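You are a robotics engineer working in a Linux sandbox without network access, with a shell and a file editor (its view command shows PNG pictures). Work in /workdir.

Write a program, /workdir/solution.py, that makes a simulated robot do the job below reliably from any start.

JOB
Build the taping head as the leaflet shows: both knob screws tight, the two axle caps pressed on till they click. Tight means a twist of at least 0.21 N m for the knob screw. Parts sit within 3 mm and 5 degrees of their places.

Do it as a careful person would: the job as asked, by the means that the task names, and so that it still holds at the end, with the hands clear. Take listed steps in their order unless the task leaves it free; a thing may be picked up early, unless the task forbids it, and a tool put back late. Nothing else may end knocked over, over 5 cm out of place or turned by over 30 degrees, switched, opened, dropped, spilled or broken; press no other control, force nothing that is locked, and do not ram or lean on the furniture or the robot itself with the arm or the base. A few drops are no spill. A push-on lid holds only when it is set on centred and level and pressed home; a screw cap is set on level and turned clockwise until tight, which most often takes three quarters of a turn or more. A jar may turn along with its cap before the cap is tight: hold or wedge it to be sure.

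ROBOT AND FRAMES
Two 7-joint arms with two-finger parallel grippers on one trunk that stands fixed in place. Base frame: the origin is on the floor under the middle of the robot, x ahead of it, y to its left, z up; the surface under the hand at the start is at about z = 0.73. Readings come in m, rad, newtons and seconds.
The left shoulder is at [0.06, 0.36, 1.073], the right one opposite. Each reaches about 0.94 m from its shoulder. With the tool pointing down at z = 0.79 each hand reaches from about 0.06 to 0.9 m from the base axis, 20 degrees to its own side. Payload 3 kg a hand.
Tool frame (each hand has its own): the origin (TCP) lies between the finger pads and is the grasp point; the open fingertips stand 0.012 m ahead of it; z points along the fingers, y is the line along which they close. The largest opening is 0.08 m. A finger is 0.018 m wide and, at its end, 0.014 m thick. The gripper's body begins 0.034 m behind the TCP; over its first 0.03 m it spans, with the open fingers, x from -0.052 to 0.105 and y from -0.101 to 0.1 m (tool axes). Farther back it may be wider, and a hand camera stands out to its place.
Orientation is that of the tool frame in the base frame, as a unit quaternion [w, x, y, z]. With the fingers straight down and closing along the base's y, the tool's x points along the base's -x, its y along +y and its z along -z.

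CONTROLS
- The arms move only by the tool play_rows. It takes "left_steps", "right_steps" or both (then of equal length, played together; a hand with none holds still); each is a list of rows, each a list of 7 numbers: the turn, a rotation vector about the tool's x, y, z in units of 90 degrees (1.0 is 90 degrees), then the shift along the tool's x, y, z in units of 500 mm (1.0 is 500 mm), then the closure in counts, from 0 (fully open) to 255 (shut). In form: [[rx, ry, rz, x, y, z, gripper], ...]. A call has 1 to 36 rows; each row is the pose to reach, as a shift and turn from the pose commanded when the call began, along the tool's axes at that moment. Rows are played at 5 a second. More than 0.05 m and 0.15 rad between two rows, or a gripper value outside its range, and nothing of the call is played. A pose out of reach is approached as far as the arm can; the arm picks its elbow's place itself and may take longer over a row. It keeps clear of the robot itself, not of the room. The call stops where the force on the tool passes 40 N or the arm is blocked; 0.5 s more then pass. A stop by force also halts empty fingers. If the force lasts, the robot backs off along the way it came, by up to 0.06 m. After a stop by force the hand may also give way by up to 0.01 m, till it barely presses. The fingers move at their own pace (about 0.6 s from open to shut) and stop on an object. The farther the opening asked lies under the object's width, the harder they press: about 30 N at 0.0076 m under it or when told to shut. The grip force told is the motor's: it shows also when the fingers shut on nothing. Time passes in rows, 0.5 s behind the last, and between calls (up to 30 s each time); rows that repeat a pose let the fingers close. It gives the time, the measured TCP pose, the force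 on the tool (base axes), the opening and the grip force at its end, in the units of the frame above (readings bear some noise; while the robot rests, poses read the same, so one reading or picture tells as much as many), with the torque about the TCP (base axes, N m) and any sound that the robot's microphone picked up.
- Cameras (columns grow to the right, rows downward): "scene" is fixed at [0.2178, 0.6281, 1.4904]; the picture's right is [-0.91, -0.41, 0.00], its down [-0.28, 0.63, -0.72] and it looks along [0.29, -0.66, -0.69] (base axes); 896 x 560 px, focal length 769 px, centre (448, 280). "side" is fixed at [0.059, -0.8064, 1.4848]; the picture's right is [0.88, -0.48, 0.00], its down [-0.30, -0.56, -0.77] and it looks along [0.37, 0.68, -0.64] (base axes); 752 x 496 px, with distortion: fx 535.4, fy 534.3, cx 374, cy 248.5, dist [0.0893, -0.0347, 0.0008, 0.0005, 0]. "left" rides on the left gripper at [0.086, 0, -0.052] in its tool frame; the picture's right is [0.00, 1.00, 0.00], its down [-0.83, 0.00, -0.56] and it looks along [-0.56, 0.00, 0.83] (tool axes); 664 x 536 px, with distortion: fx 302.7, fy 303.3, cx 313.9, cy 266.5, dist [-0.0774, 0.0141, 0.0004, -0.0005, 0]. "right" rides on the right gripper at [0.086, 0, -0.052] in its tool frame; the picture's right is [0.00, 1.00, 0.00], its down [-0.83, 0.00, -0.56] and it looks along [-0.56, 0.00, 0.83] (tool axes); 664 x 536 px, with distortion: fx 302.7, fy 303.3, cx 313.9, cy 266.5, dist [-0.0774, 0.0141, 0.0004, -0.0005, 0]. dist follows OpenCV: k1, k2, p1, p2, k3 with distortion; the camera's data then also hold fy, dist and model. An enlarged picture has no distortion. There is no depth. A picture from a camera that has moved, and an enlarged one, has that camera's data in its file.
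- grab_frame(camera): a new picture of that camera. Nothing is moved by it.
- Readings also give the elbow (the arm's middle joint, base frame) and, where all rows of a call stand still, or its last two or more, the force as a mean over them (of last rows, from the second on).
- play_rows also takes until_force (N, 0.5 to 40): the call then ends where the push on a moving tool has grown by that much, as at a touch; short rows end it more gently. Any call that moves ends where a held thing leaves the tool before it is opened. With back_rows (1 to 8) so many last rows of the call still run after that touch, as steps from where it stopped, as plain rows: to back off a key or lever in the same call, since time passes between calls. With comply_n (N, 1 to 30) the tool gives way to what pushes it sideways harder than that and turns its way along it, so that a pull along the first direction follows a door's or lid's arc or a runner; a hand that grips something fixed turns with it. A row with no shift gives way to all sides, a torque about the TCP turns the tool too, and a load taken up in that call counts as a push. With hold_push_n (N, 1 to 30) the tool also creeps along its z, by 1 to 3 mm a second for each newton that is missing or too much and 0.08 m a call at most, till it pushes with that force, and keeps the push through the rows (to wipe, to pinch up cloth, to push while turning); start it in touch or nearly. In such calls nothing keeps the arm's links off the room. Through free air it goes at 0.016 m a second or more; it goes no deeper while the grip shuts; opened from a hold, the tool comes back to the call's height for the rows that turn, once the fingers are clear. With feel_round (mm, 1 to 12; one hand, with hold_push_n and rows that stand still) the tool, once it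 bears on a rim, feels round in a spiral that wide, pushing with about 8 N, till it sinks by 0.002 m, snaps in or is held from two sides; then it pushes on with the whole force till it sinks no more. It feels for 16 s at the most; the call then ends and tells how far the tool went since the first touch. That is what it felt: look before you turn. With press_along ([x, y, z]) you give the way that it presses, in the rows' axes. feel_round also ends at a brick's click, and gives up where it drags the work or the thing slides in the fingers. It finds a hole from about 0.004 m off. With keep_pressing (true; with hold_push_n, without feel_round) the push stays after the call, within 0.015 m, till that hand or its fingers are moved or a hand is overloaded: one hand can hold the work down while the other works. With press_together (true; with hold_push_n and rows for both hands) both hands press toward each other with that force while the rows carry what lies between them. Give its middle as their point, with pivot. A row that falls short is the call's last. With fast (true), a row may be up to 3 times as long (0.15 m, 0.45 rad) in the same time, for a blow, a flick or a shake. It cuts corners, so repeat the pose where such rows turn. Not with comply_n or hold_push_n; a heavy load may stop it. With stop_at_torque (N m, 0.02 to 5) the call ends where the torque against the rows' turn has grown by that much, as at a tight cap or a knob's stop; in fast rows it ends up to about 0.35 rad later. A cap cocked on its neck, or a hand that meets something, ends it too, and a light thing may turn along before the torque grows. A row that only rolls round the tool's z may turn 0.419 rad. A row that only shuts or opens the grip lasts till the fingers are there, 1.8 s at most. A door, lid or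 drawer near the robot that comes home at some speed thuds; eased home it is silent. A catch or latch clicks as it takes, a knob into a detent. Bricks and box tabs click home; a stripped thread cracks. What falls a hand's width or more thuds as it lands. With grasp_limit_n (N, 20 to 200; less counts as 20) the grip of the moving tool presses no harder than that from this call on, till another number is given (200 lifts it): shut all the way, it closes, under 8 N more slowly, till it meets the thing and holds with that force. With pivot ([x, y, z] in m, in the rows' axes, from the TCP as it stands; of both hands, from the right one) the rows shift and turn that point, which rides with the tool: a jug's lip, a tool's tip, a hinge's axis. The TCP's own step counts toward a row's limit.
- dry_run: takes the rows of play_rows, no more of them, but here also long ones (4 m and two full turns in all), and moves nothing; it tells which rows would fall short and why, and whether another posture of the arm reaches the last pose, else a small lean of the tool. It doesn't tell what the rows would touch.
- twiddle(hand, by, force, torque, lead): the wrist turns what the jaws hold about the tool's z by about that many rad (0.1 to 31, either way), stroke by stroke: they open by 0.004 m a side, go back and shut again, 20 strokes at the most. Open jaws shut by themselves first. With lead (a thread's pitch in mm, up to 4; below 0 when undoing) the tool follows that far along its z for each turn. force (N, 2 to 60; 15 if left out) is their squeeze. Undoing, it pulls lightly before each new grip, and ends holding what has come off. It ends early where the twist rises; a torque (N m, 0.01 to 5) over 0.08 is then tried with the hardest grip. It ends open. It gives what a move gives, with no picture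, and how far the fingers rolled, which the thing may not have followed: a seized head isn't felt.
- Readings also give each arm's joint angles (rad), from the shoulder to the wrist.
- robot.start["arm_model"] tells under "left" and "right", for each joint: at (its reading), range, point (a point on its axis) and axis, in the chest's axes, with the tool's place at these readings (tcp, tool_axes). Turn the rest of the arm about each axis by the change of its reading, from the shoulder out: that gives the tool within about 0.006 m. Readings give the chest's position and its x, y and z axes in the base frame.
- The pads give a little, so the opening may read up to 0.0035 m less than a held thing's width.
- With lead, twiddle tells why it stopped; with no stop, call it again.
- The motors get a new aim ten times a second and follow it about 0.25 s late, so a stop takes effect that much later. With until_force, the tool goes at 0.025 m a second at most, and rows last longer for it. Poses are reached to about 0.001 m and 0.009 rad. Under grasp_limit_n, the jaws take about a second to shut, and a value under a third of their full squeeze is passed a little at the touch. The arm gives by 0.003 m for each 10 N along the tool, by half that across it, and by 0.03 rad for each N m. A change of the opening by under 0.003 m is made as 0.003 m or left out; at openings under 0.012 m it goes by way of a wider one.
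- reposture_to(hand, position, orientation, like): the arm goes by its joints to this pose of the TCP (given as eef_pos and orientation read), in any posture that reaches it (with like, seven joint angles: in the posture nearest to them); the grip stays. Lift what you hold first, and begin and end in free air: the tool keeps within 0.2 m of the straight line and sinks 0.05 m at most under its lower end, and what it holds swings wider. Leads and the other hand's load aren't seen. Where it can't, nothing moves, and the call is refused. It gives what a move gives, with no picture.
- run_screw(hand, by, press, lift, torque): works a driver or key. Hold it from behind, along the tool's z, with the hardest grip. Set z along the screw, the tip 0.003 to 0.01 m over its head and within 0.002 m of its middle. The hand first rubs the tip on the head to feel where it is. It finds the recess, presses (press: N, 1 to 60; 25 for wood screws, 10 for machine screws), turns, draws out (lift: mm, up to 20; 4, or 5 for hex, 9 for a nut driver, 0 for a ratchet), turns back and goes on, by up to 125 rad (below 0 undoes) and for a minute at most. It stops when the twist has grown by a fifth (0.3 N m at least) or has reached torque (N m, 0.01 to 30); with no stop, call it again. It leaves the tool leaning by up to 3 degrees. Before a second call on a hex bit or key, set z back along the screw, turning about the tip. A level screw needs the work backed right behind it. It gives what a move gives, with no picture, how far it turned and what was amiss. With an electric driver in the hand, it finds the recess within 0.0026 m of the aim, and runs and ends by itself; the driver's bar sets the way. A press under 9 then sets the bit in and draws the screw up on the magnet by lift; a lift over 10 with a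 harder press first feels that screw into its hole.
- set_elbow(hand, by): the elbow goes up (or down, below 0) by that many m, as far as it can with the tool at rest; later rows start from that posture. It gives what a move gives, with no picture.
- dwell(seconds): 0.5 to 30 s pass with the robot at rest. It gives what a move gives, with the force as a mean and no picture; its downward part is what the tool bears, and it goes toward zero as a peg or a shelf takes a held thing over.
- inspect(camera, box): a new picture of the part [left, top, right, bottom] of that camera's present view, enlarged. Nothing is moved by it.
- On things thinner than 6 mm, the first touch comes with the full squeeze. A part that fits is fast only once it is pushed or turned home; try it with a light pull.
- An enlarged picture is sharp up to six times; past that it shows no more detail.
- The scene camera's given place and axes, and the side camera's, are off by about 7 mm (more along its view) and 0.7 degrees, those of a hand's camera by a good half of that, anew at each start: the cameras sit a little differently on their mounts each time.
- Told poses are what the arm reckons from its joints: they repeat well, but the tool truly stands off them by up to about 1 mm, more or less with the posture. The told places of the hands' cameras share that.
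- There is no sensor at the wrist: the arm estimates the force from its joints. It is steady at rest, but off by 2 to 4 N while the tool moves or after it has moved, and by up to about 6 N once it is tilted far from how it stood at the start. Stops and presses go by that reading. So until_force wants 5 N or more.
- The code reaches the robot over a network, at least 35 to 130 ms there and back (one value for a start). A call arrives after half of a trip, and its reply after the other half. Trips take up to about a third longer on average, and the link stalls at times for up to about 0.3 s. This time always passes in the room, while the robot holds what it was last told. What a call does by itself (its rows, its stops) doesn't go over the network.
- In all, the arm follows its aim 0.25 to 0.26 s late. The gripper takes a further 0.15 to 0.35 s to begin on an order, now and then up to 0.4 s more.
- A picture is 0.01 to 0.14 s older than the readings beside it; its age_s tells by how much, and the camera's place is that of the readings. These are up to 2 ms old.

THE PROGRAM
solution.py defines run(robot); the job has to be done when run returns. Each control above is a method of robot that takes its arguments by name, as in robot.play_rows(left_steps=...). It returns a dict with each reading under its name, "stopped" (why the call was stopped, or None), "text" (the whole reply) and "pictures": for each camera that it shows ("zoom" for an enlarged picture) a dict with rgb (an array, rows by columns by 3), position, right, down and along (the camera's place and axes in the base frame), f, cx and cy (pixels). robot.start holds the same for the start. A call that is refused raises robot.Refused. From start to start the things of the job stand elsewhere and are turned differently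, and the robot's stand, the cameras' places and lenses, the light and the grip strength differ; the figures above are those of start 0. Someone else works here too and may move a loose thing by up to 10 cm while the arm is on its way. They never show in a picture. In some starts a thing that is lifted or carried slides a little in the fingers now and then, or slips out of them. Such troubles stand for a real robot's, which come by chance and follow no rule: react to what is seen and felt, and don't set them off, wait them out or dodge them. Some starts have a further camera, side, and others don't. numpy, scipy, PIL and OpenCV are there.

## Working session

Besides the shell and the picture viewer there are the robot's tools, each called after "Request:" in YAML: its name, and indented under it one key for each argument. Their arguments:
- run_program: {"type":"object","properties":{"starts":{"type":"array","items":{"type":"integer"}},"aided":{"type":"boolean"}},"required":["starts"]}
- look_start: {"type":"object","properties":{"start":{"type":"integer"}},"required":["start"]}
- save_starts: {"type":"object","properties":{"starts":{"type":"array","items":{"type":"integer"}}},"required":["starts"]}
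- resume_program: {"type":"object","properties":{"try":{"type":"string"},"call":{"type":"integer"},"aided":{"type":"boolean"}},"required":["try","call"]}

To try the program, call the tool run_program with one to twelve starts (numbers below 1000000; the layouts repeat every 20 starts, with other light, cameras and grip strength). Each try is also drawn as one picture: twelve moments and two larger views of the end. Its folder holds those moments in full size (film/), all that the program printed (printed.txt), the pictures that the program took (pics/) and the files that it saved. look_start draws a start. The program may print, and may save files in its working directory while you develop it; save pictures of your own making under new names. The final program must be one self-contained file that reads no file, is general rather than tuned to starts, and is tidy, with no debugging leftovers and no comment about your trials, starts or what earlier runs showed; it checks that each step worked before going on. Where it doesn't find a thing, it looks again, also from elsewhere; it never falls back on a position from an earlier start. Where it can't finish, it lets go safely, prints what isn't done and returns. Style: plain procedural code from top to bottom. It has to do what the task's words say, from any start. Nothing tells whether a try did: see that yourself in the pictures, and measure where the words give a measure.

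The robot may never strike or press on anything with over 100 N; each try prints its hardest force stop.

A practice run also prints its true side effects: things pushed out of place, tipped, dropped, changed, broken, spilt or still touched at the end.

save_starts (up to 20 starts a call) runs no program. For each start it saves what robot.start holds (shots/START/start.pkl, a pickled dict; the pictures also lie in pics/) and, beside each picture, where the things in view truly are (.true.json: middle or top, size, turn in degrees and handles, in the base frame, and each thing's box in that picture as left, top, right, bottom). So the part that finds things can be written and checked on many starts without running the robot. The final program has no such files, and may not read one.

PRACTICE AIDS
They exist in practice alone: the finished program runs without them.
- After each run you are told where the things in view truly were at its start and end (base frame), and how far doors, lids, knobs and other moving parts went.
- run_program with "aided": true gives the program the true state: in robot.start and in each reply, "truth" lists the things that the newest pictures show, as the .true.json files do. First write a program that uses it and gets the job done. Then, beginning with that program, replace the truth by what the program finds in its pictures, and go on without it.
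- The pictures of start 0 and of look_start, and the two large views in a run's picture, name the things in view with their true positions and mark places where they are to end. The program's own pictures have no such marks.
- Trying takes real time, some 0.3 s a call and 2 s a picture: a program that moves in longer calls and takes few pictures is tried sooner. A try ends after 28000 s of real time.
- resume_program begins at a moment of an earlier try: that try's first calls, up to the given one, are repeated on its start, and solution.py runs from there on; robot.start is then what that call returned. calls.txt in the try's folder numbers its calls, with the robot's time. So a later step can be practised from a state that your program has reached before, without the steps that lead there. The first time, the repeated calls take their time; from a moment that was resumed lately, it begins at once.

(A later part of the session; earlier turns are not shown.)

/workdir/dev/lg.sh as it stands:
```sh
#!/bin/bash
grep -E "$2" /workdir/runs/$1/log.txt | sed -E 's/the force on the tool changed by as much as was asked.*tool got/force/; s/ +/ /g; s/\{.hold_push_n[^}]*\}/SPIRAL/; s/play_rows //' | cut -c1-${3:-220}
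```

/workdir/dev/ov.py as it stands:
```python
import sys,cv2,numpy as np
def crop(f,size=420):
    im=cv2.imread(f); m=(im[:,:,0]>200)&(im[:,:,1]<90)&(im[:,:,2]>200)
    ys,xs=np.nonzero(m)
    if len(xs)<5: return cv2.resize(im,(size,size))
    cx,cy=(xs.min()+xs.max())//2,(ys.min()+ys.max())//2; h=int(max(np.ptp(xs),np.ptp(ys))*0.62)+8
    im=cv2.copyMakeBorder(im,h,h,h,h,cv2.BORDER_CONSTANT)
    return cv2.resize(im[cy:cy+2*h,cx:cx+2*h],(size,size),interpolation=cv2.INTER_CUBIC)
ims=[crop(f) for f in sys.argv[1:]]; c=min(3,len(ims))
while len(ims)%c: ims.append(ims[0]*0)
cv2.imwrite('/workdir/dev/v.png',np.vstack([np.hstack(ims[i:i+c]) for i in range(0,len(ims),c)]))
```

```bash
cd /workdir && sed -n '/===== step 0/,$p' runs/025_start122/log.txt | cut -c1-220 | head -70; ls runs/025_start122 | head -80
```

```text
[94 137s] ===== step 0 lower bush
[96 137s] < next_move = (lower bush@[0.482 0.105 0.739], right, [0.4817 0.1046 0.7485]y27t0.0, ([ 0.4128 -0.1243  0.7851]y-87t0.0), head@[ 0.4   -0.081  0.78 ]) cpu0.3
[96 137s] > take  right lower bush@[0.482 0.105 0.739] [-0.      0.      0.0185]y0t0.0
[101 144s]  fit measure_thing lower bush share 0.99 n185 d[ 1.6 -0.8  0.7] r[ 0.  -0.  -1.3]
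[103 147s]  fit measure_thing lower bush share 0.00 n170 d[0. 0. 0.] r[0. 0. 0.]
[103 147s]    MULTI 0.00 d[0. 0. 0.]
[105 151s]  > look_for  (lower bush@[0.483 0.104 0.74 ])
[114 163s]   find lower bush ['[0.462 0.189 0.739] 0.76/1.65 t0', '[0.462 0.189 0.74 ] 0.78/1.47 t2', '[0.463 0.19  0.726] 0.78/1.23 t164', '[0.463 0.188 0.741] 0.52/1.15 t119', '[0.464 0.181 0.739] 0.47/1.11 t180']
[114 163s]      truly [([0.461, 0.189, 0.739], 0), ([0.288, 0.091, 0.739], 180)]
[120 178s]    fit measure_thing lower bush share 0.98 n188 d[-1.6  0.4  0.5] r[ 0.   0.  -0.8]
[120 178s]   < confirmed = (lower bush@[0.461 0.189 0.74 ]) cpu0.1
[120 178s]  < look_for = None cpu2.7
[120 178s] < take = False cpu3.1
[122 178s] < next_move = (lower bush@[0.461 0.189 0.74 ], left, [0.4607 0.1892 0.749 ]y-95t0.0, ([ 0.4128 -0.1243  0.7851]y-87t0.0), head@[ 0.4   -0.081  0.78 ]) cpu0.2
[122 178s] > take  left lower bush@[0.461 0.189 0.74 ] [0.     0.     0.0185]y0t0.0
[127 182s]  fit measure_thing lower bush share 1.00 n142 d[-0.3  0.4  0.3] r[-0.   0.  -1.8]
[129 184s]  fit measure_thing lower bush share 0.00 n0 d[0. 0. 0.] r[0. 0. 0.]
[129 184s]    MULTI 0.00 d[0. 0. 0.]
[131 188s]  > look_for  (lower bush@[0.46 0.19 0.74])
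[140 204s]   find lower bush ['[0.461 0.189 0.739] 0.73/1.65 t0', '[0.46  0.188 0.74 ] 0.61/1.32 t11', '[0.461 0.189 0.726] 0.80/1.30 t176', '[0.462 0.187 0.741] 0.40/1.09 t119', '[0.461 0.189 0.739] 0.38/1.08 t180']
[140 204s]      truly [([0.461, 0.189, 0.739], 0), ([0.288, 0.091, 0.739], 180)]
[143 211s]    fit measure_thing lower bush share 0.98 n187 d[0.1 0.2 0.4] r[ 0.  0. -1.]
[143 211s]   < confirmed = (lower bush@[0.461 0.189 0.739]) cpu0.1
[143 211s]  < look_for = None cpu2.7
[143 211s] < take = False cpu2.9
[145 211s] < next_move = (lower bush@[0.461 0.189 0.739], left, [0.4608 0.1891 0.749 ]y-100t0.0, ([ 0.4128 -0.1243  0.7851]y-87t0.0), head@[ 0.4   -0.081  0.78 ]) cpu0.2
[145 211s] > take  left lower bush@[0.461 0.189 0.739] [-0.      0.      0.0185]y0t0.0
[150 214s]  fit measure_thing lower bush share 0.99 n144 d[-0.   0.3  0.5] r[-0.   0.  -1.7]
[152 217s]  fit measure_thing lower bush share 0.00 n0 d[0. 0. 0.] r[0. 0. 0.]
[152 217s]    MULTI 0.00 d[0. 0. 0.]
[154 221s]  > look_for  (lower bush@[0.461 0.189 0.74 ])
[163 236s]   find lower bush ['[0.461 0.189 0.739] 0.75/1.66 t0', '[0.46  0.188 0.739] 0.59/1.31 t11', '[0.461 0.189 0.726] 0.80/1.28 t176', '[0.462 0.186 0.741] 0.40/1.09 t118', '[0.461 0.189 0.739] 0.38/1.07 t180']
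[163 236s]      truly [([0.461, 0.189, 0.739], 0), ([0.288, 0.091, 0.739], 180)]
[166 244s]    fit measure_thing lower bush share 0.99 n187 d[0.1 0.2 0.5] r[-0.  0. -1.]
[166 244s]   < confirmed = (lower bush@[0.461 0.189 0.739]) cpu0.1
[166 244s]  < look_for = None cpu2.6
[166 244s] < take = False cpu2.8
[168 244s] < next_move = (lower bush@[0.461 0.189 0.739], left, [0.4608 0.189  0.749 ]y-91t0.0, ([ 0.4128 -0.1243  0.7851]y-87t0.0), head@[ 0.4   -0.081  0.78 ]) cpu0.2
[168 244s] > take  left lower bush@[0.461 0.189 0.739] [0.     0.     0.0185]y0t0.0
[173 247s]  fit measure_thing lower bush share 0.99 n145 d[-0.   0.1  0.4] r[-0.   0.  -1.7]
[175 249s]  fit measure_thing lower bush share 0.00 n0 d[0. 0. 0.] r[0. 0. 0.]
[175 249s]    MULTI 0.00 d[0. 0. 0.]
[177 253s]  > look_for  (lower bush@[0.461 0.189 0.74 ])
[186 268s]   find lower bush ['[0.461 0.189 0.739] 0.73/1.65 t0', '[0.461 0.189 0.739] 0.73/1.45 t0', '[0.461 0.189 0.726] 0.82/1.31 t177', '[0.461 0.189 0.739] 0.41/1.10 t180', '[0.462 0.187 0.741] 0.40/1.09 t118']
[186 268s]      truly [([0.461, 0.189, 0.739], 0), ([0.288, 0.091, 0.739], 180)]
[189 275s]    fit measure_thing lower bush share 0.98 n188 d[-0.   0.2  0.4] r[0. 0. 1.]
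[189 275s]   < confirmed = (lower bush@[0.461 0.189 0.739]) cpu0.0
[189 275s]  < look_for = None cpu2.4
[189 275s] < take = False cpu2.6
[191 275s] < next_move = (lower bush@[0.461 0.189 0.739], left, [0.4608 0.1891 0.7489]y-93t0.0, ([ 0.4128 -0.1243  0.7851]y-87t0.0), head@[ 0.4   -0.081  0.78 ]) cpu0.2
[191 275s] > take  left lower bush@[0.461 0.189 0.739] [0.     0.     0.0185]y0t0.0
[196 278s]  fit measure_thing lower bush share 1.00 n145 d[-0.   0.1  0.5] r[-0.   0.  -1.7]
[198 280s]  fit measure_thing lower bush share 0.00 n0 d[0. 0. 0.] r[0. 0. 0.]
[198 280s]    MULTI 0.00 d[0. 0. 0.]
[200 284s]  > look_for  (lower bush@[0.461 0.189 0.74 ])
[209 299s]   find lower bush ['[0.461 0.189 0.739] 0.72/1.65 t0', '[0.461 0.189 0.739] 0.72/1.44 t1', '[0.461 0.189 0.726] 0.79/1.28 t175', '[0.461 0.189 0.739] 0.41/1.10 t180', '[0.463 0.192 0.741] 0.40/1.09 t119']
[209 299s]      truly [([0.461, 0.189, 0.739], 0), ([0.288, 0.091, 0.739], 180)]
[212 306s]    fit measure_thing lower bush share 0.99 n187 d[-0.1  0.2  0.5] r[-0.   0.  -1.4]
[212 306s]   < confirmed = (lower bush@[0.461 0.189 0.739]) cpu0.0
[212 306s]  < look_for = None cpu2.5
[212 306s] < take = False cpu2.7
[214 306s] < next_move = (lower bush@[0.461 0.189 0.739], left, [0.4606 0.1889 0.7489]y-99t0.0, ([ 0.4128 -0.1243  0.7851]y-87t0.0), head@[ 0.4   -0.081  0.78 ]) cpu0.2
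[214 306s] > take  left lower bush@[0.461 0.189 0.739] [-0.      0.      0.0185]y0t0.0
[219 310s]  fit measure_thing lower bush share 0.99 n145 d[0.1 0.3 0.4] r[-0.   0.  -1.5]
[221 312s]  fit measure_thing lower bush share 0.00 n0 d[0. 0. 0.] r[0. 0. 0.]
[221 312s]    MULTI 0.00 d[0. 0. 0.]
[223 316s]  > look_for  (lower bush@[0.461 0.189 0.74 ])
[232 332s]   find lower bush ['[0.461 0.189 0.739] 0.72/1.64 t0', '[0.461 0.189 0.738] 0.74/1.45 t0', '[0.461 0.189 0.725] 0.81/1.28 t178', '[0.462 0.187 0.741] 0.41/1.09 t118', '[0.461 0.189 0.739] 0.38/1.05 t180']
[232 332s]      truly [([0.461, 0.189, 0.739], 0), ([0.288, 0.091, 0.739], 180)]
[235 339s]    fit measure_thing lower bush share 0.98 n188 d[ 0.1 -0.   0.5] r[0. 0. 0.]
calls.txt
film
film.png
find114.pkl
find140.pkl
find163.pkl
find186.pkl
find209.pkl
find232.pkl
find255.pkl
find278.pkl
find301.pkl
find324.pkl
log.txt
o0065_guide.jpg
o0068_guide.jpg
o0077_screw.jpg
o0079_screw.jpg
o0087_screw.jpg
o0089_screw.jpg
o0094_screw.jpg
o0101_lowerbush.jpg
o0103_lowerbush.jpg
o0120_lowerbush.jpg
o0127_lowerbush.jpg
o0129_lowerbush.jpg
o0143_lowerbush.jpg
o0150_lowerbush.jpg
o0152_lowerbush.jpg
o0166_lowerbush.jpg
o0173_lowerbush.jpg
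o0175_lowerbush.jpg
o0189_lowerbush.jpg
o0196_lowerbush.jpg
o0198_lowerbush.jpg
o0212_lowerbush.jpg
o0219_lowerbush.jpg
o0221_lowerbush.jpg
o0235_lowerbush.jpg
o0242_lowerbush.jpg
o0244_lowerbush.jpg
o0258_lowerbush.jpg
o0265_lowerbush.jpg
o0267_lowerbush.jpg
o0281_lowerbush.jpg
o0288_lowerbush.jpg
o0290_lowerbush.jpg
o0304_lowerbush.jpg
o0311_lowerbush.jpg
o0313_lowerbush.jpg
o0327_lowerbush.jpg
pics
printed.txt
solution.py
state0.pkl
state99.pkl
```

```bash
cd /workdir && python dev/ov.py runs/025_start122/o0127_lowerbush.jpg runs/025_start122/o0129_lowerbush.jpg
```

```text
(no output)
```

View /workdir/dev/v.png

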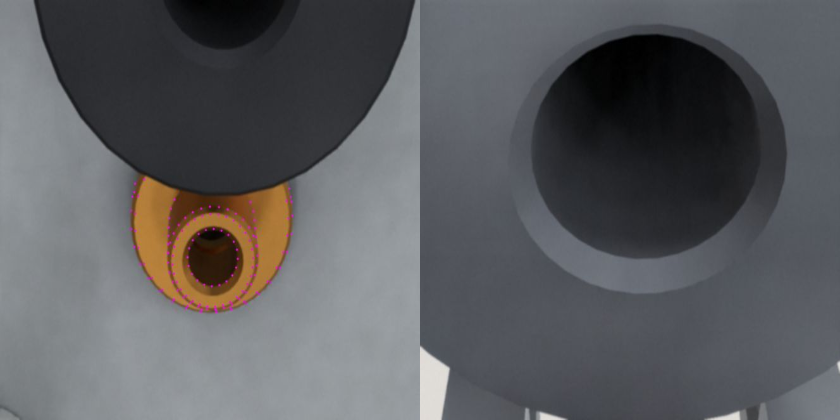

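```bash
cd /workdir && sed -n '/===== step 1/,$p' runs/025_start124/log.txt | sed -E 's/the force on the tool changed by as much as was asked.*tool got/force/; s/ +/ /g' | cut -c1-260 | head -70
```

```text
[114 173s] ===== step 1 press
[118 180s] < next_move = (press@[0.615 0.217 0.759], left, [0.615 0.2169 0.7802]y-37t0.1, ([0.5817 0.0009 0.7491]y82t0.1), head@[ 0.585 -0.044 0.78 ]) cpu0.3
[118 180s] > take left press@[0.615 0.217 0.759] [0. 0. 0.05]y0t0.0
[123 186s] fit measure_thing press share 0.92 n210 d[0.1 0.5 0.5] r[-0. -0. -0.4]
[125 188s] fit measure_thing press share 0.92 n194 d[ 0.2 0. -0.1] r[-0. 0. -0.5]
[127 192s] play_rows {'until_force': 10} | | F [2.0, 0.6, 1.3] M [0.0, 0.19, 0.11] gap 0.06 z 0.7804
[128 194s] < grasp = True cpu0.0
[129 197s] < take = True cpu0.2
[130 200s] play_rows {} | heard: thud | F [0.7, 0.5, -1.6] M [0.09, 0.16, 0.21] gap 0.0676 z 0.9102
[130 200s] FORCED DROP press
[132 202s] > look_for (press@[0.592 0.066 0.889])
[141 215s] find press ['[0.602 0.144 0.754] 0.87/1.48 t90', '[0.602 0.144 0.755] 0.87/1.27 t90']
[141 215s] truly [([0.602, 0.144, 0.754], 90)]
[144 223s] fit measure_thing press share 0.92 n192 d[-0.1 -0.1 0.6] r[ 0.2 1.6 -0.1]
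[144 223s] < confirmed = (press@[0.602 0.144 0.755]) cpu0.1
[144 223s] < look_for = None cpu2.5
[146 223s] < next_move = (press@[0.602 0.144 0.755], left, [0.6044 0.1593 0.7608]y-143t0.0, ([0.4856 0.4539 0.754 ]y30t90.0, [0.496 0.4435 0.754 ]y60t90.0, [0.5103 0.4397 0.754 ]y90t90.0, [0.5245 0.4435 0.754 ]y-240t90.0, [0.5349 0.4539 0.754 ]y-210t90.0), Non
[146 223s] > take left press@[0.602 0.144 0.755] [-0.006 -0.0002 0.044 ]y-178t90.0
[151 231s] fit measure_thing press share 0.90 n184 d[-0.1 0.2 0.3] r[-0. 0.8 0. ]
[153 233s] fit measure_thing press share 0.92 n186 d[-0.1 0.1 -0.2] r[ 0.4 2.8 -0. ]
[155 238s] play_rows {'until_force': 10} | | F [0.2, -0.4, 1.8] M [0.17, -0.04, 0.2] gap 0.0787 z 0.761
[156 240s] < grasp = False cpu0.0
[158 244s] > look_for (press@[0.602 0.144 0.755])
[168 262s] find press ['[0.565 0.13 0.754] 0.78/1.31 t90', '[0.565 0.13 0.755] 0.79/1.13 t90', '[ 0.531 -0.153 0.849] 0.32/0.71 t90']
[168 262s] truly [([0.565, 0.13, 0.754], 90)]
[171 271s] fit measure_thing press share 0.90 n181 d[ 0.1 -0.2 0.6] r[ 0.2 2.5 -0.1]
[171 271s] < confirmed = (press@[0.565 0.13 0.755]) cpu0.1
[171 271s] < look_for = None cpu3.6
[171 271s] < take = False cpu3.9
[173 271s] < next_move = (press@[0.565 0.13 0.755], left, [0.5685 0.1457 0.7603]y9t20.0, ([0.4856 0.4539 0.754 ]y30t90.0, [0.496 0.4435 0.754 ]y60t90.0, [0.5103 0.4397 0.754 ]y90t90.0, [0.5245 0.4435 0.754 ]y-240t90.0, [0.5349 0.4539 0.754 ]y-210t90.0), None) 
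[173 271s] > take left press@[0.565 0.13 0.755] [-0.0057 -0.0017 0.0445]y-2t84.9
[178 278s] fit measure_thing press share 0.90 n129 d[-0.2 0.2 0.1] r[-0. 1.9 0. ]
[180 280s] fit measure_thing press share 0.97 n119 d[-0. 0.2 0. ] r[-0.1 -0.1 -0.1]
[182 283s] play_rows {'until_force': 10} | stopped in row 8 (left hand): force | F [1.9, 0.0, 0.2] M [0.1, 0.36, 0.27] gap 0.079 z 0.7865
[182 283s] < grasp = False cpu0.0
[184 287s] > look_for (press@[0.565 0.13 0.755])
[193 300s] find press ['[0.564 0.13 0.754] 0.84/1.36 t90', '[0.564 0.13 0.755] 0.85/1.18 t90', '[ 0.556 -0.189 0.834] 0.43/0.90 t90', '[ 0.545 -0.18 0.846] 0.43/0.70 t96']
[193 300s] truly [([0.564, 0.13, 0.754], 90)]
[196 308s] fit measure_thing press share 0.90 n177 d[-0.1 -0.1 0.3] r[0. 0.7 0. ]
[196 308s] < confirmed = (press@[0.564 0.13 0.754]) cpu0.0
[196 308s] < look_for = None cpu4.0
[196 308s] < take = False cpu4.2
[198 308s] < next_move = (press@[0.564 0.13 0.754], left, [0.5671 0.1461 0.7601]y9t20.0, ([0.4856 0.4539 0.754 ]y30t90.0, [0.496 0.4435 0.754 ]y60t90.0, [0.5103 0.4397 0.754 ]y90t90.0, [0.5245 0.4435 0.754 ]y-240t90.0, [0.5349 0.4539 0.754 ]y-210t90.0), None) 
[198 308s] > take left press@[0.564 0.13 0.754] [-0.0056 -0.0021 0.0445]y1t84.9
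[203 315s] fit measure_thing press share 0.92 n127 d[-0.2 0.2 -0.1] r[-0.3 -0.2 -0. ]
[205 318s] fit measure_thing press share 0.98 n113 d[ 0.2 -0. -0.1] r[-0.1 0.6 -0.1]
[207 321s] play_rows {'until_force': 10} | stopped in row 8 (left hand): force | F [0.9, -0.3, 0.2] M [0.1, 0.01, 0.16] gap 0.079 z 0.7866
[207 321s] < grasp = False cpu0.0
[209 325s] > look_for (press@[0.564 0.13 0.754])
[218 337s] find press ['[0.563 0.13 0.754] 0.85/1.37 t90', '[0.563 0.13 0.754] 0.84/1.17 t90', '[ 0.567 -0.174 0.849] 0.55/1.06 t90', '[ 0.569 -0.175 0.849] 0.55/0.86 t93']
[218 337s] truly [([0.564, 0.13, 0.754], 90)]
[221 346s] fit measure_thing press share 0.89 n177 d[ 0.1 -0. 0.2] r[0.1 1.2 0.2]
[221 346s] < confirmed = (press@[0.563 0.13 0.754]) cpu0.1
[221 346s] < look_for = None cpu4.3
[221 346s] < take = False cpu4.4
[225 353s] < next_move = (press@[0.563 0.13 0.754], right, [0.5671 0.146 0.7599]y9t20.0, ([0.4856 0.4539 0.754 ]y30t90.0, [0.496 0.4435 0.754 ]y60t90.0, [0.5103 0.4397 0.754 ]y90t90.0, [0.5245 0.4435 0.754 ]y-240t90.0, [0.5349 0.4539 0.754 ]y-210t90.0), None) 
[225 353s] > take right press@[0.563 0.13 0.754] [-0.0057 -0.0019 0.0445]y-1t85.0
[230 362s] fit measure_thing press share 0.87 n130 d[ 1.3 -0.5 -0.5] r[-0. 1.3 -0.1]
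[232 364s] fit measure_thing press share 0.93 n121 d[ 0.1 -0. -0.1] r[0.1 0.9 0. ]
[234 367s] play_rows {'until_force': 10} | stopped in row 8 (right hand): force | F [0.4, 1.0, 2.2] M [-0.25, -0.18, -0.03] gap 0.0794 z 0.7867
[234 367s] < grasp = False cpu0.0
[236 371s] > look_for (press@[0.565 0.13 0.754])
[245 383s] find press ['[0.564 0.13 0.754] 0.95/1.51 t90', '[0.564 0.13 0.754] 0.93/1.30 t90']
[245 383s] truly [([0.564, 0.13, 0.754], 90)]
[248 393s] fit measure_thing press share 0.89 n186 d[ 0. -0. -0.1] r[-0.1 -1.2 -0.1]
[248 393s] < confirmed = (press@[0.564 0.13 0.754]) cpu0.1
[248 393s] < look_for = None cpu4.8
[248 393s] < take = False cpu5.0
[250 393s] < next_move = (press@[0.564 0.13 0.754], right, [0.568 0.1456 0.7595]y9t20.0, ([0.4856 0.4539 0.754 ]y30t90.0, [0.496 0.4435 0.754 ]y60t90.0, [0.5103 0.4397 0.754 ]y90t90.0, [0.5245 0.4435 0.754 ]y-240t90.0, [0.5349 0.4539 0.754 ]y-210t90.0), None) 
[250 393s] > take right press@[0.564 0.13 0.754] [-0.0057 -0.0019 0.0445]y-1t85.0
```

```bash
cd /workdir && for s in 113 123; do echo "=== $s"; tac runs/025_start$s/log.txt | sed '/===== step/q' | tac | grep -vE "fit measure_thing|fit gone|confirmed|MULTI|< look_for" | sed -E 's/the force on the tool changed by as much as was asked.*tool got/force/; s/ +/ /g; s/play_rows//' | cut -c1-200 | head -42; done
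```

```text
=== 113
[368 478s] ===== step 9 sleeve
[370 478s] < next_move = (sleeve@[0.367 0.326 0.764], left, [0.3681 0.3253 0.789 ]y-36t10.0, ([ 0.6412 -0.0232 0.7437]y-76t0.2), head@[0.571 0.06 0.78 ]) cpu0.3
[370 478s] > take left sleeve@[0.367 0.326 0.764] [0.001 0. 0.0589]y0t10.0
[379 489s]  {'until_force': 10} | | F [-0.3, 0.5, 2.0] M [0.05, 0.0, -0.08] gap 0.034 z 0.7887
[380 490s] < grasp = True cpu0.0
[381 494s] < take = True cpu0.1
[382 497s] FORCED DROP sleeve
[384 499s] > look_for (sleeve@[0.559 0.082 0.898])
[393 512s] find sleeve []
[393 512s] truly [([0.473, 0.093, 0.749], 104), ([0.501, 0.144, 0.777], 0)]
[420 547s] find sleeve ['[0.474 0.093 0.748] 0.71/0.76 t77', '[0.472 0.094 0.741] 0.49/0.74 t90']
[420 547s] truly [([0.473, 0.093, 0.749], 104), ([0.501, 0.144, 0.777], 0)]
[425 558s] < next_move = (sleeve@[0.472 0.094 0.748], right, [0.4503 0.0884 0.7563]y-165t45.0, ([ 0.6412 -0.0232 0.7437]y-76t0.2), head@[0.571 0.06 0.78 ]) cpu0.3
[425 558s] > take right sleeve@[0.472 0.094 0.748] [-0.0033 0.0002 0.058 ]y-4t33.9
[430 564s] > look_for (sleeve@[0.472 0.094 0.748])
[440 583s] find sleeve ['[0.598 0.032 0.764] 0.85/1.08 t0', '[0.472 0.094 0.749] 0.80/1.02 t78', '[0.471 0.096 0.741] 0.52/0.94 t90', '[0.683 0.153 0.741] 0.45/0.76 t90', '[ 0.668 -0.056 0.764] 0.46/0
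[440 583s] truly [([0.473, 0.093, 0.749], 104), ([0.501, 0.144, 0.777], 0)]
[449 602s] < take = False cpu5.0
[451 602s] < next_move = (sleeve@[0.473 0.094 0.749], right, [0.4504 0.0881 0.7569]y-166t45.0, ([ 0.6412 -0.0232 0.7437]y-76t0.2), head@[0.571 0.06 0.78 ]) cpu0.3
[451 602s] > take right sleeve@[0.473 0.094 0.749] [-0.0033 -0.0004 0.058 ]y6t33.9
[456 608s] > look_for (sleeve@[0.473 0.094 0.749])
[466 627s] find sleeve ['[0.598 0.032 0.764] 0.88/1.10 t0', '[0.472 0.094 0.749] 0.77/1.00 t78', '[0.471 0.096 0.741] 0.48/0.91 t90', '[0.673 0.178 0.82 ] 0.35/0.77 t90', '[ 0.39 -0.138 0.746] 0.39/0.
[466 627s] truly [([0.473, 0.093, 0.749], 104), ([0.501, 0.144, 0.777], 0)]
[475 646s] < take = False cpu5.1
[477 646s] < next_move = (sleeve@[0.473 0.094 0.749], right, [0.4504 0.088 0.757 ]y-165t45.0, ([ 0.6412 -0.0232 0.7437]y-76t0.2), head@[0.571 0.06 0.78 ]) cpu0.3
[477 646s] > take right sleeve@[0.473 0.094 0.749] [-0.0033 -0. 0.058 ]y1t33.9
[482 652s] > look_for (sleeve@[0.473 0.094 0.749])
[492 671s] find sleeve ['[0.472 0.094 0.749] 0.83/1.05 t78', '[0.471 0.095 0.741] 0.50/0.92 t90', '[0.597 0.032 0.765] 0.77/0.78 t1', '[ 0.425 -0.138 0.741] 0.38/0.75 t90', '[0.676 0.169 0.753] 0.39/0
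[492 671s] truly [([0.473, 0.093, 0.749], 104), ([0.501, 0.144, 0.777], 0)]
[495 680s] < take = False cpu4.8
[497 680s] < next_move = (sleeve@[0.472 0.094 0.749], right, [0.4503 0.0881 0.7568]y-166t45.0, ([ 0.6412 -0.0232 0.7437]y-76t0.2), head@[0.571 0.06 0.78 ]) cpu0.3
[497 680s] > take right sleeve@[0.472 0.094 0.749] [-0.0033 0.0007 0.058 ]y-12t34.0
[506 692s] > look_for (sleeve@[0.472 0.094 0.749])
[516 711s] find sleeve ['[0.472 0.094 0.749] 0.76/0.98 t77', '[0.471 0.096 0.741] 0.47/0.89 t90', '[0.598 0.032 0.762] 0.80/0.82 t1', '[ 0.694 -0.073 0.764] 0.53/0.76 t0', '[0.677 0.168 0.753] 0.41/0.
[516 711s] truly [([0.473, 0.093, 0.749], 104), ([0.501, 0.144, 0.777], 0)]
[519 720s] < take = False cpu4.9
[521 720s] < next_move = (sleeve@[0.473 0.094 0.749], right, [0.4503 0.0881 0.7568]y-166t45.0, ([ 0.6412 -0.0232 0.7437]y-76t0.2), head@[0.571 0.06 0.78 ]) cpu0.3
[521 720s] > take right sleeve@[0.473 0.094 0.749] [-0.0033 -0.0004 0.058 ]y7t33.9
[526 726s] > look_for (sleeve@[0.473 0.094 0.749])
[536 745s] find sleeve ['[0.598 0.032 0.764] 0.89/1.11 t0', '[0.472 0.094 0.749] 0.80/1.00 t77', '[0.471 0.096 0.741] 0.57/0.98 t90', '[0.677 0.168 0.753] 0.46/0.80 t90', '[ 0.668 -0.057 0.764] 0.45/0
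[536 745s] truly [([0.473, 0.093, 0.749], 104), ([0.501, 0.144, 0.777], 0)]
[545 763s] < take = False cpu4.9
=== 123
[287 402s] ===== step 5 guide
[287 402s] > tip_frame 
[292 414s]  {'until_force': 10} | | F [-0.1, -0.4, 0.2] M [0.21, 0.04, -0.01] gap 0.0205 z 0.8241
[298 427s] < tip_frame = True cpu0.2
[298 427s] > look_for (guide@[ 0.695 -0.019 0.755])
[307 439s] find guide ['[ 0.732 -0.014 0.75 ] 0.80/1.16 t75', '[ 0.663 -0.081 0.763] 0.76/1.15 t0', '[ 0.733 -0.013 0.742] 0.56/1.11 t90', '[ 0.731 -0.014 0.75 ] 0.80/1.01 t75', '[ 0.651 -0.104 0.763]
[307 439s] truly [([0.692, 0.038, 0.776], 0), ([0.694, -0.038, 0.776], 0), ([0.731, -0.014, 0.75], 74)]
[312 449s] < next_move = (guide@[ 0.732 -0.014 0.751], right, [ 0.7479 -0.0193 0.7613]y-199t0.0, ([0.5115 0.4046 0.7413]y0t74.7, [0.5157 0.3887 0.7413]y30t74.7, [0.5274 0.377 0.7413]y60t74.7, [0.5433 
[312 449s] < next_move = (guide@[ 0.732 -0.014 0.751], right, [ 0.7479 -0.0193 0.7613]y-199t0.0, ([0.5115 0.4046 0.7413]y0t74.7, [0.5157 0.3887 0.7413]y30t74.7, [0.5274 0.377 0.7413]y60t74.7, [0.5433 
[312 449s] > take right guide@[ 0.732 -0.014 0.751] [-0.0058 -0.0002 0.0526]y-178t74.7
[317 457s] > look_for (guide@[ 0.732 -0.014 0.751])
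[327 476s] find guide ['[ 0.731 -0.014 0.751] 0.88/1.22 t75', '[ 0.733 -0.013 0.742] 0.57/1.11 t90', '[ 0.663 -0.081 0.763] 0.83/1.10 t0', '[ 0.731 -0.014 0.751] 0.84/1.04 t75', '[ 0.653 -0.107 0.763]
[327 476s] truly [([0.692, 0.038, 0.776], 0), ([0.694, -0.038, 0.776], 0), ([0.731, -0.014, 0.75], 74)]
[330 486s] < take = False cpu5.3
[332 486s] < next_move = (guide@[ 0.731 -0.014 0.751], right, [ 0.7479 -0.0194 0.7618]y-199t0.0, ([0.5115 0.4046 0.7412]y0t74.5, [0.5158 0.3887 0.7412]y30t74.5, [0.5274 0.3771 0.7412]y60t74.5, [0.5433
[332 486s] > take right guide@[ 0.731 -0.014 0.751] [-0.0058 -0.0005 0.0526]y-175t74.5
[337 494s] > look_for (guide@[ 0.731 -0.014 0.751])
[347 513s] find guide ['[ 0.731 -0.014 0.751] 0.78/1.12 t74', '[ 0.731 -0.014 0.751] 0.82/1.03 t75', '[ 0.732 -0.012 0.742] 0.48/1.02 t90', '[ 0.653 -0.107 0.763] 0.70/1.01 t0', '[ 0.652 -0.104 0.763]
[347 513s] truly [([0.692, 0.038, 0.776], 0), ([0.694, -0.038, 0.776], 0), ([0.731, -0.014, 0.75], 74)]
[350 523s] < take = False cpu5.7
[352 523s] < next_move = (guide@[ 0.731 -0.014 0.751], right, [ 0.7477 -0.0197 0.762 ]y-199t0.0, ([0.5115 0.4046 0.7412]y0t74.4, [0.5158 0.3887 0.7412]y30t74.4, [0.5274 0.3771 0.7412]y60t74.4, [0.5433
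[352 523s] > take right guide@[ 0.731 -0.014 0.751] [-0.0056 -0.0013 0.0526]y-167t74.4
[357 531s] > look_for (guide@[ 0.731 -0.014 0.751])
[367 550s] find guide ['[ 0.731 -0.014 0.751] 0.86/1.20 t75', '[ 0.732 -0.012 0.742] 0.49/1.03 t90', '[ 0.647 -0.09 0.763] 0.60/1.02 t0', '[ 0.653 -0.107 0.763] 0.61/0.91 t0', '[ 0.672 -0.099 0.763] 0
[367 550s] truly [([0.692, 0.038, 0.776], 0), ([0.694, -0.038, 0.776], 0), ([0.731, -0.014, 0.75], 74)]
[370 560s] < take = False cpu5.9
[372 560s] < next_move = (guide@[ 0.731 -0.014 0.751], right, [ 0.7477 -0.0198 0.7619]y-199t0.0, ([0.5115 0.4046 0.7412]y0t74.5, [0.5158 0.3887 0.7412]y30t74.5, [0.5274 0.3771 0.7412]y60t74.5, [0.5433
[372 560s] > take right guide@[ 0.731 -0.014 0.751] [-0.0058 -0.0002 0.0526]y-178t74.5
[377 568s] > look_for (guide@[ 0.731 -0.014 0.751])
[387 587s] find guide ['[ 0.732 -0.014 0.75 ] 0.81/1.14 t75', '[ 0.732 -0.014 0.751] 0.85/1.06 t76', '[ 0.733 -0.013 0.742] 0.51/1.04 t90', '[ 0.654 -0.107 0.763] 0.68/0.98 t0', '[ 0.731 -0.014 0.754]
[387 587s] truly [([0.692, 0.038, 0.776], 0), ([0.694, -0.038, 0.776], 0), ([0.731, -0.014, 0.75], 74)]
[390 597s] < take = False cpu5.7
[392 597s] < next_move = (guide@[ 0.732 -0.014 0.751], right, [ 0.748 -0.0195 0.7613]y-199t0.0, ([0.5115 0.4046 0.7412]y0t74.7, [0.5157 0.3887 0.7412]y30t74.7, [0.5274 0.377 0.7412]y60t74.7, [0.5433 0
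[392 597s] > take right guide@[ 0.732 -0.014 0.751] [-0.0058 -0.0002 0.0526]y-178t74.7
[397 605s] > look_for (guide@[ 0.732 -0.014 0.751])
[407 625s] find guide ['[ 0.731 -0.014 0.751] 0.85/1.19 t75', '[ 0.731 -0.014 0.751] 0.84/1.05 t75', '[ 0.732 -0.012 0.742] 0.48/1.01 t90', '[ 0.653 -0.107 0.763] 0.63/0.93 t0', '[ 0.73 -0.014 0.754] 
[407 625s] truly [([0.692, 0.038, 0.776], 0), ([0.694, -0.038, 0.776], 0), ([0.731, -0.014, 0.75], 74)]
[410 635s] < take = False cpu5.8
[412 635s] < next_move = (guide@[ 0.732 -0.014 0.751], right, [ 0.748 -0.0197 0.7619]y-199t0.0, ([0.5115 0.4046 0.7412]y0t74.5, [0.5158 0.3887 0.7412]y30t74.5, [0.5274 0.3771 0.7412]y60t74.5, [0.5433 
[412 635s] > take right guide@[ 0.732 -0.014 0.751] [-0.0058 0.0003 0.0526]y-182t74.5
[417 643s] > look_for (guide@[ 0.732 -0.014 0.751])
[427 662s] find guide ['[ 0.731 -0.014 0.751] 0.84/1.18 t75', '[ 0.733 -0.013 0.742] 0.53/1.08 t90', '[ 0.731 -0.014 0.751] 0.86/1.07 t75', '[ 0.653 -0.107 0.763] 0.74/1.05 t0', '[ 0.652 -0.103 0.764]
```

```bash
cd /workdir && sed -n '/^\[425 /,/^\[449 /p' runs/025_start113/log.txt | cut -c1-200 | head -30;  sed -n '/^\[312 /,/^\[330 /p' runs/025_start123/log.txt | cut -c1-200 | head -20; ls runs/025_start113/o043* runs/025_start123/o031*
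```

```text
[425 558s] < next_move = (sleeve@[0.472 0.094 0.748], right, [0.4503 0.0884 0.7563]y-165t45.0, ([ 0.6412 -0.0232  0.7437]y-76t0.2), head@[0.571 0.06  0.78 ]) cpu0.3
[425 558s] > take  right sleeve@[0.472 0.094 0.748] [-0.0033  0.0002  0.058 ]y-4t33.9
[430 564s]  fit measure_thing sleeve share 0.64 n111 d[-0.5 -0.7  0.1] r[ 1.1 -2.7 -0.2]
[430 564s]    MULTI 0.68 d[-0.2 -0.7  1.7]
[430 564s]  > look_for  (sleeve@[0.472 0.094 0.748])
[440 583s]   find sleeve ['[0.598 0.032 0.764] 0.85/1.08 t0', '[0.472 0.094 0.749] 0.80/1.02 t78', '[0.471 0.096 0.741] 0.52/0.94 t90', '[0.683 0.153 0.741] 0.45/0.76 t90', '[ 0.668 -0.056  0.764] 0.4
[440 583s]      truly [([0.473, 0.093, 0.749], 104), ([0.501, 0.144, 0.777], 0)]
[443 593s]    fit measure_thing sleeve share 0.00 n0 d[0. 0. 0.] r[0. 0. 0.]
[443 593s]      MULTI 0.43 d[-0.2  7.3  0. ]
[446 597s]    fit measure_thing sleeve share 0.00 n0 d[0. 0. 0.] r[0. 0. 0.]
[446 597s]      MULTI 0.74 d[-1.9  1.6 -0. ]
[449 602s]    fit measure_thing sleeve share 0.94 n130 d[ 0.5 -0.   0.1] r[-0.4  1.3  1.8]
[312 449s]  < next_move = (guide@[ 0.732 -0.014  0.751], right, [ 0.7479 -0.0193  0.7613]y-199t0.0, ([0.5115 0.4046 0.7413]y0t74.7, [0.5157 0.3887 0.7413]y30t74.7, [0.5274 0.377  0.7413]y60t74.7, [0.5
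[312 449s] < next_move = (guide@[ 0.732 -0.014  0.751], right, [ 0.7479 -0.0193  0.7613]y-199t0.0, ([0.5115 0.4046 0.7413]y0t74.7, [0.5157 0.3887 0.7413]y30t74.7, [0.5274 0.377  0.7413]y60t74.7, [0.54
[312 449s] > take  right guide@[ 0.732 -0.014  0.751] [-0.0058 -0.0002  0.0526]y-178t74.7
[316 457s]  fit gone guide share 0.36 n136 d[-1.1 -0.3 -0. ] r[0.  0.  1.2]
[317 457s]  fit measure_thing guide share 0.51 n134 d[-1.7  0.3  0. ] r[0.9 3.4 0.5]
[317 457s]    MULTI 0.61 d[-0.7 -0.4  3.8]
[317 457s]  > look_for  (guide@[ 0.732 -0.014  0.751])
[327 476s]   find guide ['[ 0.731 -0.014  0.751] 0.88/1.22 t75', '[ 0.733 -0.013  0.742] 0.57/1.11 t90', '[ 0.663 -0.081  0.763] 0.83/1.10 t0', '[ 0.731 -0.014  0.751] 0.84/1.04 t75', '[ 0.653 -0.107 
[327 476s]      truly [([0.692, 0.038, 0.776], 0), ([0.694, -0.038, 0.776], 0), ([0.731, -0.014, 0.75], 74)]
[330 486s]    fit measure_thing guide share 0.95 n91 d[ 0.  -0.1  0.1] r[ 0.4  0.7 -0.2]
runs/025_start113/o0430_sleeve.jpg
runs/025_start123/o0310_guide.jpg
runs/025_start123/o0316_guide.jpg
runs/025_start123/o0317_guide.jpg
```

```bash
cd /workdir && python dev/ov.py runs/025_start113/o0430_sleeve.jpg runs/025_start113/o0449_sleeve.jpg runs/025_start123/o0317_guide.jpg runs/025_start123/o0330_guide.jpg
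```

```text
(no output)
```

View /workdir/dev/v.png

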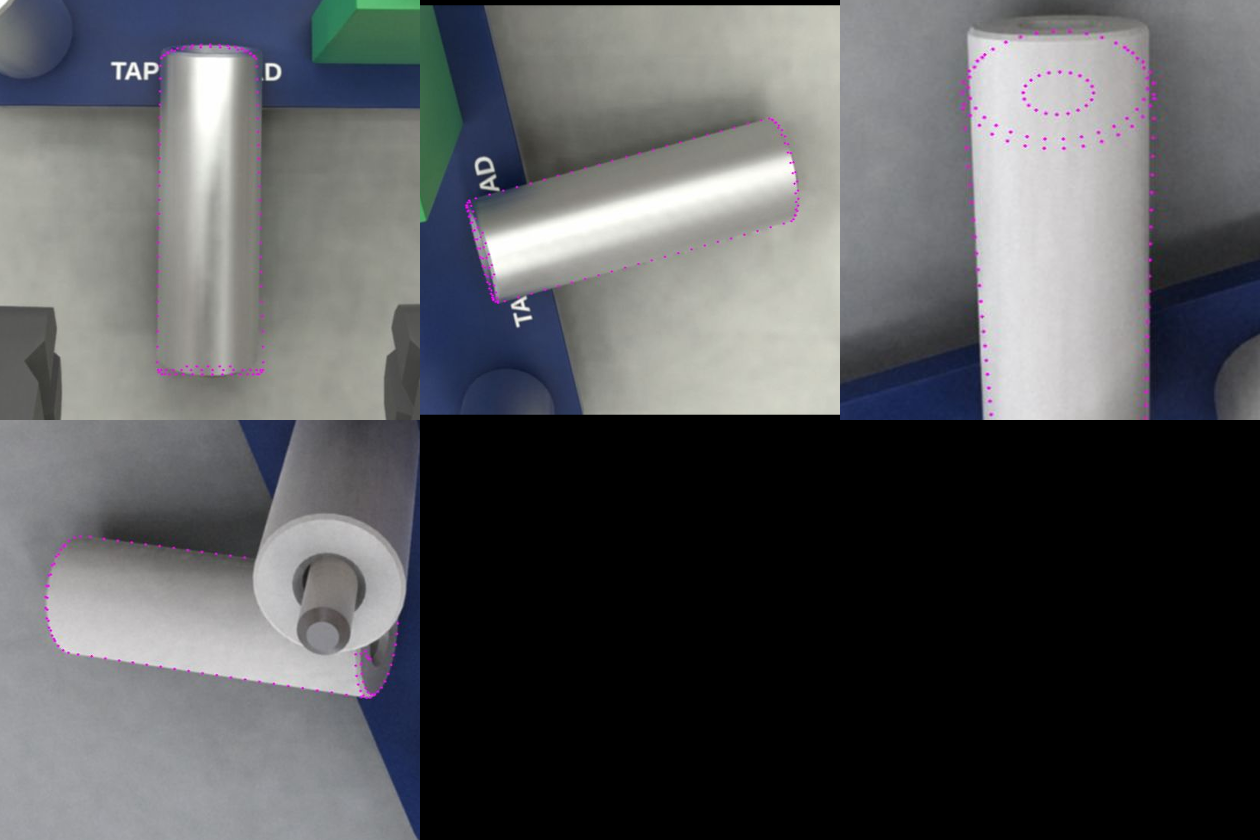

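```bash
cd /workdir && for s in 114 116 117 118 121; do echo "=== $s"; tac runs/025_start$s/log.txt | sed '/===== step/q' | tac | grep -E "truly|FORCED|< tip|< take|next_move|dry|< put" | sed -E 's/ +/ /g' | cut -c1-150 | tail -14; done; cat dev/t8.py
```

```text
=== 114
[349 508s] < next_move = (chute@[0.591 0.063 0.763], left, [0.5905 0.0629 0.7871]y32t0.1, ([ 0.4963 -0.1522 0.7431]y-91t0.1), head@[ 0.542 -0.155 0.77
[360 525s] < take = True cpu0.1
[362 533s] FORCED DROP chute
[374 550s] truly [([0.574, 0.105, 0.74], 90)]
=== 116
[359 491s] < next_move = (guide@[0.407 0.058 0.764], left, [0.407 0.0581 0.7876]y-91t0.0, ([ 0.5279 -0.0371 0.7466]y-79t0.2), head@[ 0.545 -0.091 0.78
[370 505s] < take = True cpu0.3
[371 508s] FORCED DROP guide
[382 524s] truly [([0.569, 0.004, 0.776], 0), ([0.52, -0.009, 0.755], 90), ([0.586, -0.07, 0.776], 0)]
[398 563s] < tip_frame = True cpu0.2
[407 575s] truly [([0.569, 0.004, 0.776], 0), ([0.521, 0.0, 0.755], 90), ([0.585, -0.07, 0.776], 0)]
[410 584s] truly [([0.398, -0.102, 0.74], 65), ([0.682, -0.385, 0.74], 65)]
[424 614s] < tip_frame = True cpu0.3
[433 626s] truly [([0.567, 0.005, 0.776], 0), ([0.515, -0.017, 0.755], 90), ([0.583, -0.069, 0.776], 0)]
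[447 659s] < tip_frame = True cpu0.2
[456 671s] truly [([0.567, 0.006, 0.776], 0), ([0.673, -0.03, 0.742], 90), ([0.583, -0.069, 0.776], 0)]
=== 117
[376 597s] < tip_frame = True cpu0.2
[386 615s] truly [([0.456, -0.027, 0.776], 0), ([0.454, -0.103, 0.776], 0), ([0.393, -0.079, 0.755], 90)]
[402 655s] < tip_frame = True cpu0.3
[411 668s] truly [([0.457, -0.027, 0.776], 0), ([0.454, -0.103, 0.776], 0), ([0.411, -0.083, 0.755], 90)]
[428 710s] < tip_frame = True cpu0.3
[438 728s] truly [([0.458, -0.027, 0.776], 0), ([0.454, -0.103, 0.776], 0), ([0.391, -0.1, 0.755], 90)]
[441 737s] < tip_frame = False cpu0.0
=== 118
[719 1246s] truly [([0.461, -0.01, 0.824], 180), ([0.481, 0.007, 0.825], 0)]
[722 1255s] < take = False cpu4.7
[725 1267s] dry left left hand would fall short: row 4, 5, 6 (row 4: joint 3, 7 at its end (1 is at the shoulder); short by 0.168 m and 0.279 rad; ano
[727 1267s] < next_move = (cap@[ 0.462 -0.01 0.823], right, [ 0.4591 -0.0129 0.8319]y45t45.0, ([0.6125 0.5663 0.742 ]y0t75.0, [0.6135 0.5624 0.742 ]y3
[738 1285s] < take = True cpu0.5
[738 1285s] < put = None cpu0.0
[738 1285s] < put = None cpu0.0
[738 1285s] < put = None cpu0.0
[738 1285s] < put = None cpu0.0
[750 1308s] truly [([0.462, -0.011, 0.824], 180), ([0.481, 0.007, 0.825], 0)]
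[756 1329s] dry left left hand would fall short: row 4, 5, 6 (row 4: joint 3, 7 at its end (1 is at the shoulder); short by 0.185 m and 0.314 rad; ano
[758 1329s] < next_move = (cap@[ 0.463 -0.01 0.823], right, [ 0.4606 -0.0135 0.8319]y51t45.0, ([0.6125 0.5663 0.742 ]y0t75.0, [0.6135 0.5624 0.742 ]y3
[769 1349s] < take = True cpu0.5
[777 1358s] < put = [ 0.3641 -0.287 0.742 ]y-120t75.0 cpu0.1
=== 121
[490 737s] < tip_frame = True cpu0.4
[499 749s] truly [([0.431, -0.026, 0.754], 90), ([0.493, -0.11, 0.777], 0)]
[515 789s] < tip_frame = True cpu0.4
[524 801s] truly [([0.43, -0.027, 0.754], 90), ([0.492, -0.11, 0.777], 0)]
[540 841s] < tip_frame = True cpu0.4
[549 854s] truly [([0.428, -0.026, 0.754], 90), ([0.488, -0.11, 0.777], 0)]
[565 893s] < tip_frame = True cpu0.3
[574 906s] truly [([0.432, -0.025, 0.754], 90), ([0.488, -0.112, 0.777], 0)]
[588 939s] < tip_frame = True cpu0.3
[597 952s] truly [([0.433, -0.027, 0.754], 90), ([0.489, -0.114, 0.777], 0)]
[600 961s] < tip_frame = False cpu0.0
from h import *
core.in_reach=lambda *a:True; core.make_room=lambda *a:None; core.is_parked=lambda *a:0
def start(s):
    THINGS[:]=pickle.load(open(f'things_{s}.pkl','rb')); MODELS['head']=MODELS['frame']
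    THINGS[0]['kind']='head'
    e=skin_of(things('easel')[0]); TABLE['area']=np.array([[obstacles(THINGS)[:,0].min()+0.03,e[:,1].mean()-0.54],[e[:,0].min()+0.02,e[:,1].mean()+0.54]])
def mount(t,S):
    MODELS['head']=joined(MODELS['head'],MODELS[t['kind']],S[:3,3]); THINGS[:]=without(t)
def sim(s,until=99):
    t0=time.time(); out=[]
    for k,place,drop in STEPS[:until]:
        S=pose(np.array(place)*MM)
        for i in range(6):
            try: t,h,tool,goals,host=next_move(None,k,raised(S,drop*MM))
            except Trouble: out.append(k.upper()+'!!'); mount(things(k)[0],S); break
            grip=inv(t['T'])@tool; c,g=rated(t['kind'],goals,grip,obstacles(without(t)))[h][0]
            c0=room_cost(tool,hand_boxes(opening_for(t['kind'],grip)),obstacles(without(t)))+arm_cost(h,tool[None])[0]
            d=f"{t['kind']} {h[0]} {c0:.1f}+{c:.1f} t{lean(tool)/DEG:.0f}/{lean(g@grip)/DEG:.0f}"
            if abs(grip[2,1])>0.01: d+=f' skew{np.arcsin(abs(grip[2,1]))/DEG:.0f}'
            if host is head():
                if c+c0>2.5: out.append(d)
                mount(t,S); break
            if host is None: out.append(d+f"->{g[:2,3]}")
            elif c+c0>5.5: out.append(d)
            t['T']=g
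        else: out.append(k+' LOOP'); mount(things(k)[0],S)
    print(s,'; '.join(out),f'{time.time()-t0:.0f}s',flush=True)
if __name__=='__main__':
    for s in sys.argv[1].split(','): start(s); sim(s)
```

```bash
cd /workdir && for s in 115; do echo "=== $s"; tac runs/025_start$s/log.txt | sed '/===== step/q' | tac | grep -E "truly|FORCED|< tip|< take|next_move|dry|< put|stopped|grasp|leave|lowered" | sed -E 's/the force on the tool changed by as much as was asked.*tool got/force/; s/ +/ /g; s/play_rows//' | cut -c1-170 | head -70; done; grep -n "40 N" runs/025_start115/log.txt | cut -c1-250
```

```text
=== 115
[977 1502s] < next_move = (screw@[ 0.696 -0.363 0.74 ], right, [ 0.7051 -0.3539 0.7485]y45t45.0, ([ 0.4649 -0.3216 0.748 ]y-270t0.0, [ 0.4648 -0.2576 0.7479]y-270t0.0), b
[980 1511s]  {} | stopped in row 27 (right hand): the force on the tool passed its limit at 40 N (the readings are from after the stop); the commanded pose is now the mea
[980 1511s] < take = False cpu0.0
[982 1511s] < next_move = (screw@[ 0.696 -0.363 0.74 ], right, [ 0.7051 -0.3539 0.7485]y45t45.0, ([ 0.4649 -0.3216 0.748 ]y-270t0.0, [ 0.4648 -0.2576 0.7479]y-270t0.0), b
[985 1513s]  {} | stopped in row 4 (right hand): the force on the tool passed its limit at 61 N (the readings are from after the stop); the commanded pose is now the meas
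[985 1513s] < take = False cpu0.0
[987 1513s] < next_move = (screw@[ 0.696 -0.363 0.74 ], right, [ 0.7051 -0.3539 0.7485]y45t45.0, ([ 0.4649 -0.3216 0.748 ]y-270t0.0, [ 0.4648 -0.2576 0.7479]y-270t0.0), b
[990 1516s]  {} | stopped in row 4 (right hand): the force on the tool passed its limit at 47 N (the readings are from after the stop); the commanded pose is now the meas
[990 1516s] < take = False cpu0.0
[992 1516s] < next_move = (screw@[ 0.696 -0.363 0.74 ], right, [ 0.7051 -0.3539 0.7485]y45t45.0, ([ 0.4649 -0.3216 0.748 ]y-270t0.0, [ 0.4648 -0.2576 0.7479]y-270t0.0), b
[995 1519s]  {} | the right forearm leant on something, up to 54 N / hardest press of base, trunk or arm so far: 52 N / stopped in row 5 (right hand): the arm was blocked
[995 1519s] < take = False cpu0.0
[997 1519s] < next_move = (screw@[ 0.696 -0.363 0.74 ], right, [ 0.7051 -0.3539 0.7485]y45t45.0, ([ 0.4649 -0.3216 0.748 ]y-270t0.0, [ 0.4648 -0.2576 0.7479]y-270t0.0), b
[1000 1521s]  {} | the right forearm leant on something, up to 42 N / hardest press of base, trunk or arm so far: 52 N / stopped in row 2 (right hand): the arm was blocke
[1000 1521s] < take = False cpu0.0
[1002 1521s] < next_move = (screw@[ 0.696 -0.363 0.74 ], right, [ 0.7051 -0.3539 0.7485]y45t45.0, ([ 0.4649 -0.3216 0.748 ]y-270t0.0, [ 0.4648 -0.2576 0.7479]y-270t0.0), 
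[1005 1524s]  {} | the right forearm leant on something, up to 37 N / hardest press of base, trunk or arm so far: 52 N / stopped in row 2 (right hand): the arm was blocke
[1005 1524s] < take = False cpu0.0
[1007 1524s] < next_move = (screw@[ 0.696 -0.363 0.74 ], right, [ 0.7051 -0.3539 0.7485]y45t45.0, ([ 0.4649 -0.3216 0.748 ]y-270t0.0, [ 0.4648 -0.2576 0.7479]y-270t0.0), 
[1010 1526s]  {} | the right forearm leant on something, up to 37 N / hardest press of base, trunk or arm so far: 52 N / stopped in row 2 (right hand): the arm was blocke
[1010 1526s] < take = False cpu0.0
[1012 1526s] < next_move = (screw@[ 0.696 -0.363 0.74 ], right, [ 0.7051 -0.3539 0.7485]y45t45.0, ([ 0.4649 -0.3216 0.748 ]y-270t0.0, [ 0.4648 -0.2576 0.7479]y-270t0.0), 
[1015 1528s]  {} | the right forearm leant on something, up to 36 N / hardest press of base, trunk or arm so far: 52 N / stopped in row 2 (right hand): the arm was blocke
[1015 1528s] < take = False cpu0.0
[1017 1528s] < next_move = (screw@[ 0.696 -0.363 0.74 ], right, [ 0.7051 -0.3539 0.7485]y45t45.0, ([ 0.4649 -0.3216 0.748 ]y-270t0.0, [ 0.4648 -0.2576 0.7479]y-270t0.0), 
[1020 1530s]  {} | the right forearm leant on something, up to 36 N / hardest press of base, trunk or arm so far: 52 N / stopped in row 2 (right hand): the arm was blocke
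[1020 1530s] < take = False cpu0.0
[1022 1530s] < next_move = (screw@[ 0.696 -0.363 0.74 ], right, [ 0.7051 -0.3539 0.7485]y45t45.0, ([ 0.4649 -0.3216 0.748 ]y-270t0.0, [ 0.4648 -0.2576 0.7479]y-270t0.0), 
[1025 1533s]  {} | the right forearm leant on something, up to 38 N / hardest press of base, trunk or arm so far: 52 N / stopped in row 2 (right hand): the arm was blocke
[1025 1533s] < take = False cpu0.0
637:[980 1511s]  play_rows {} | stopped in row 27 (right hand): the force on the tool passed its limit at 40 N (the readings are from after the stop); the commanded pose is now the measured one | F [-2.0, 0.0, 1.7] M [0.1, -0.27, 0.01] gap 0.0388 z 0
```

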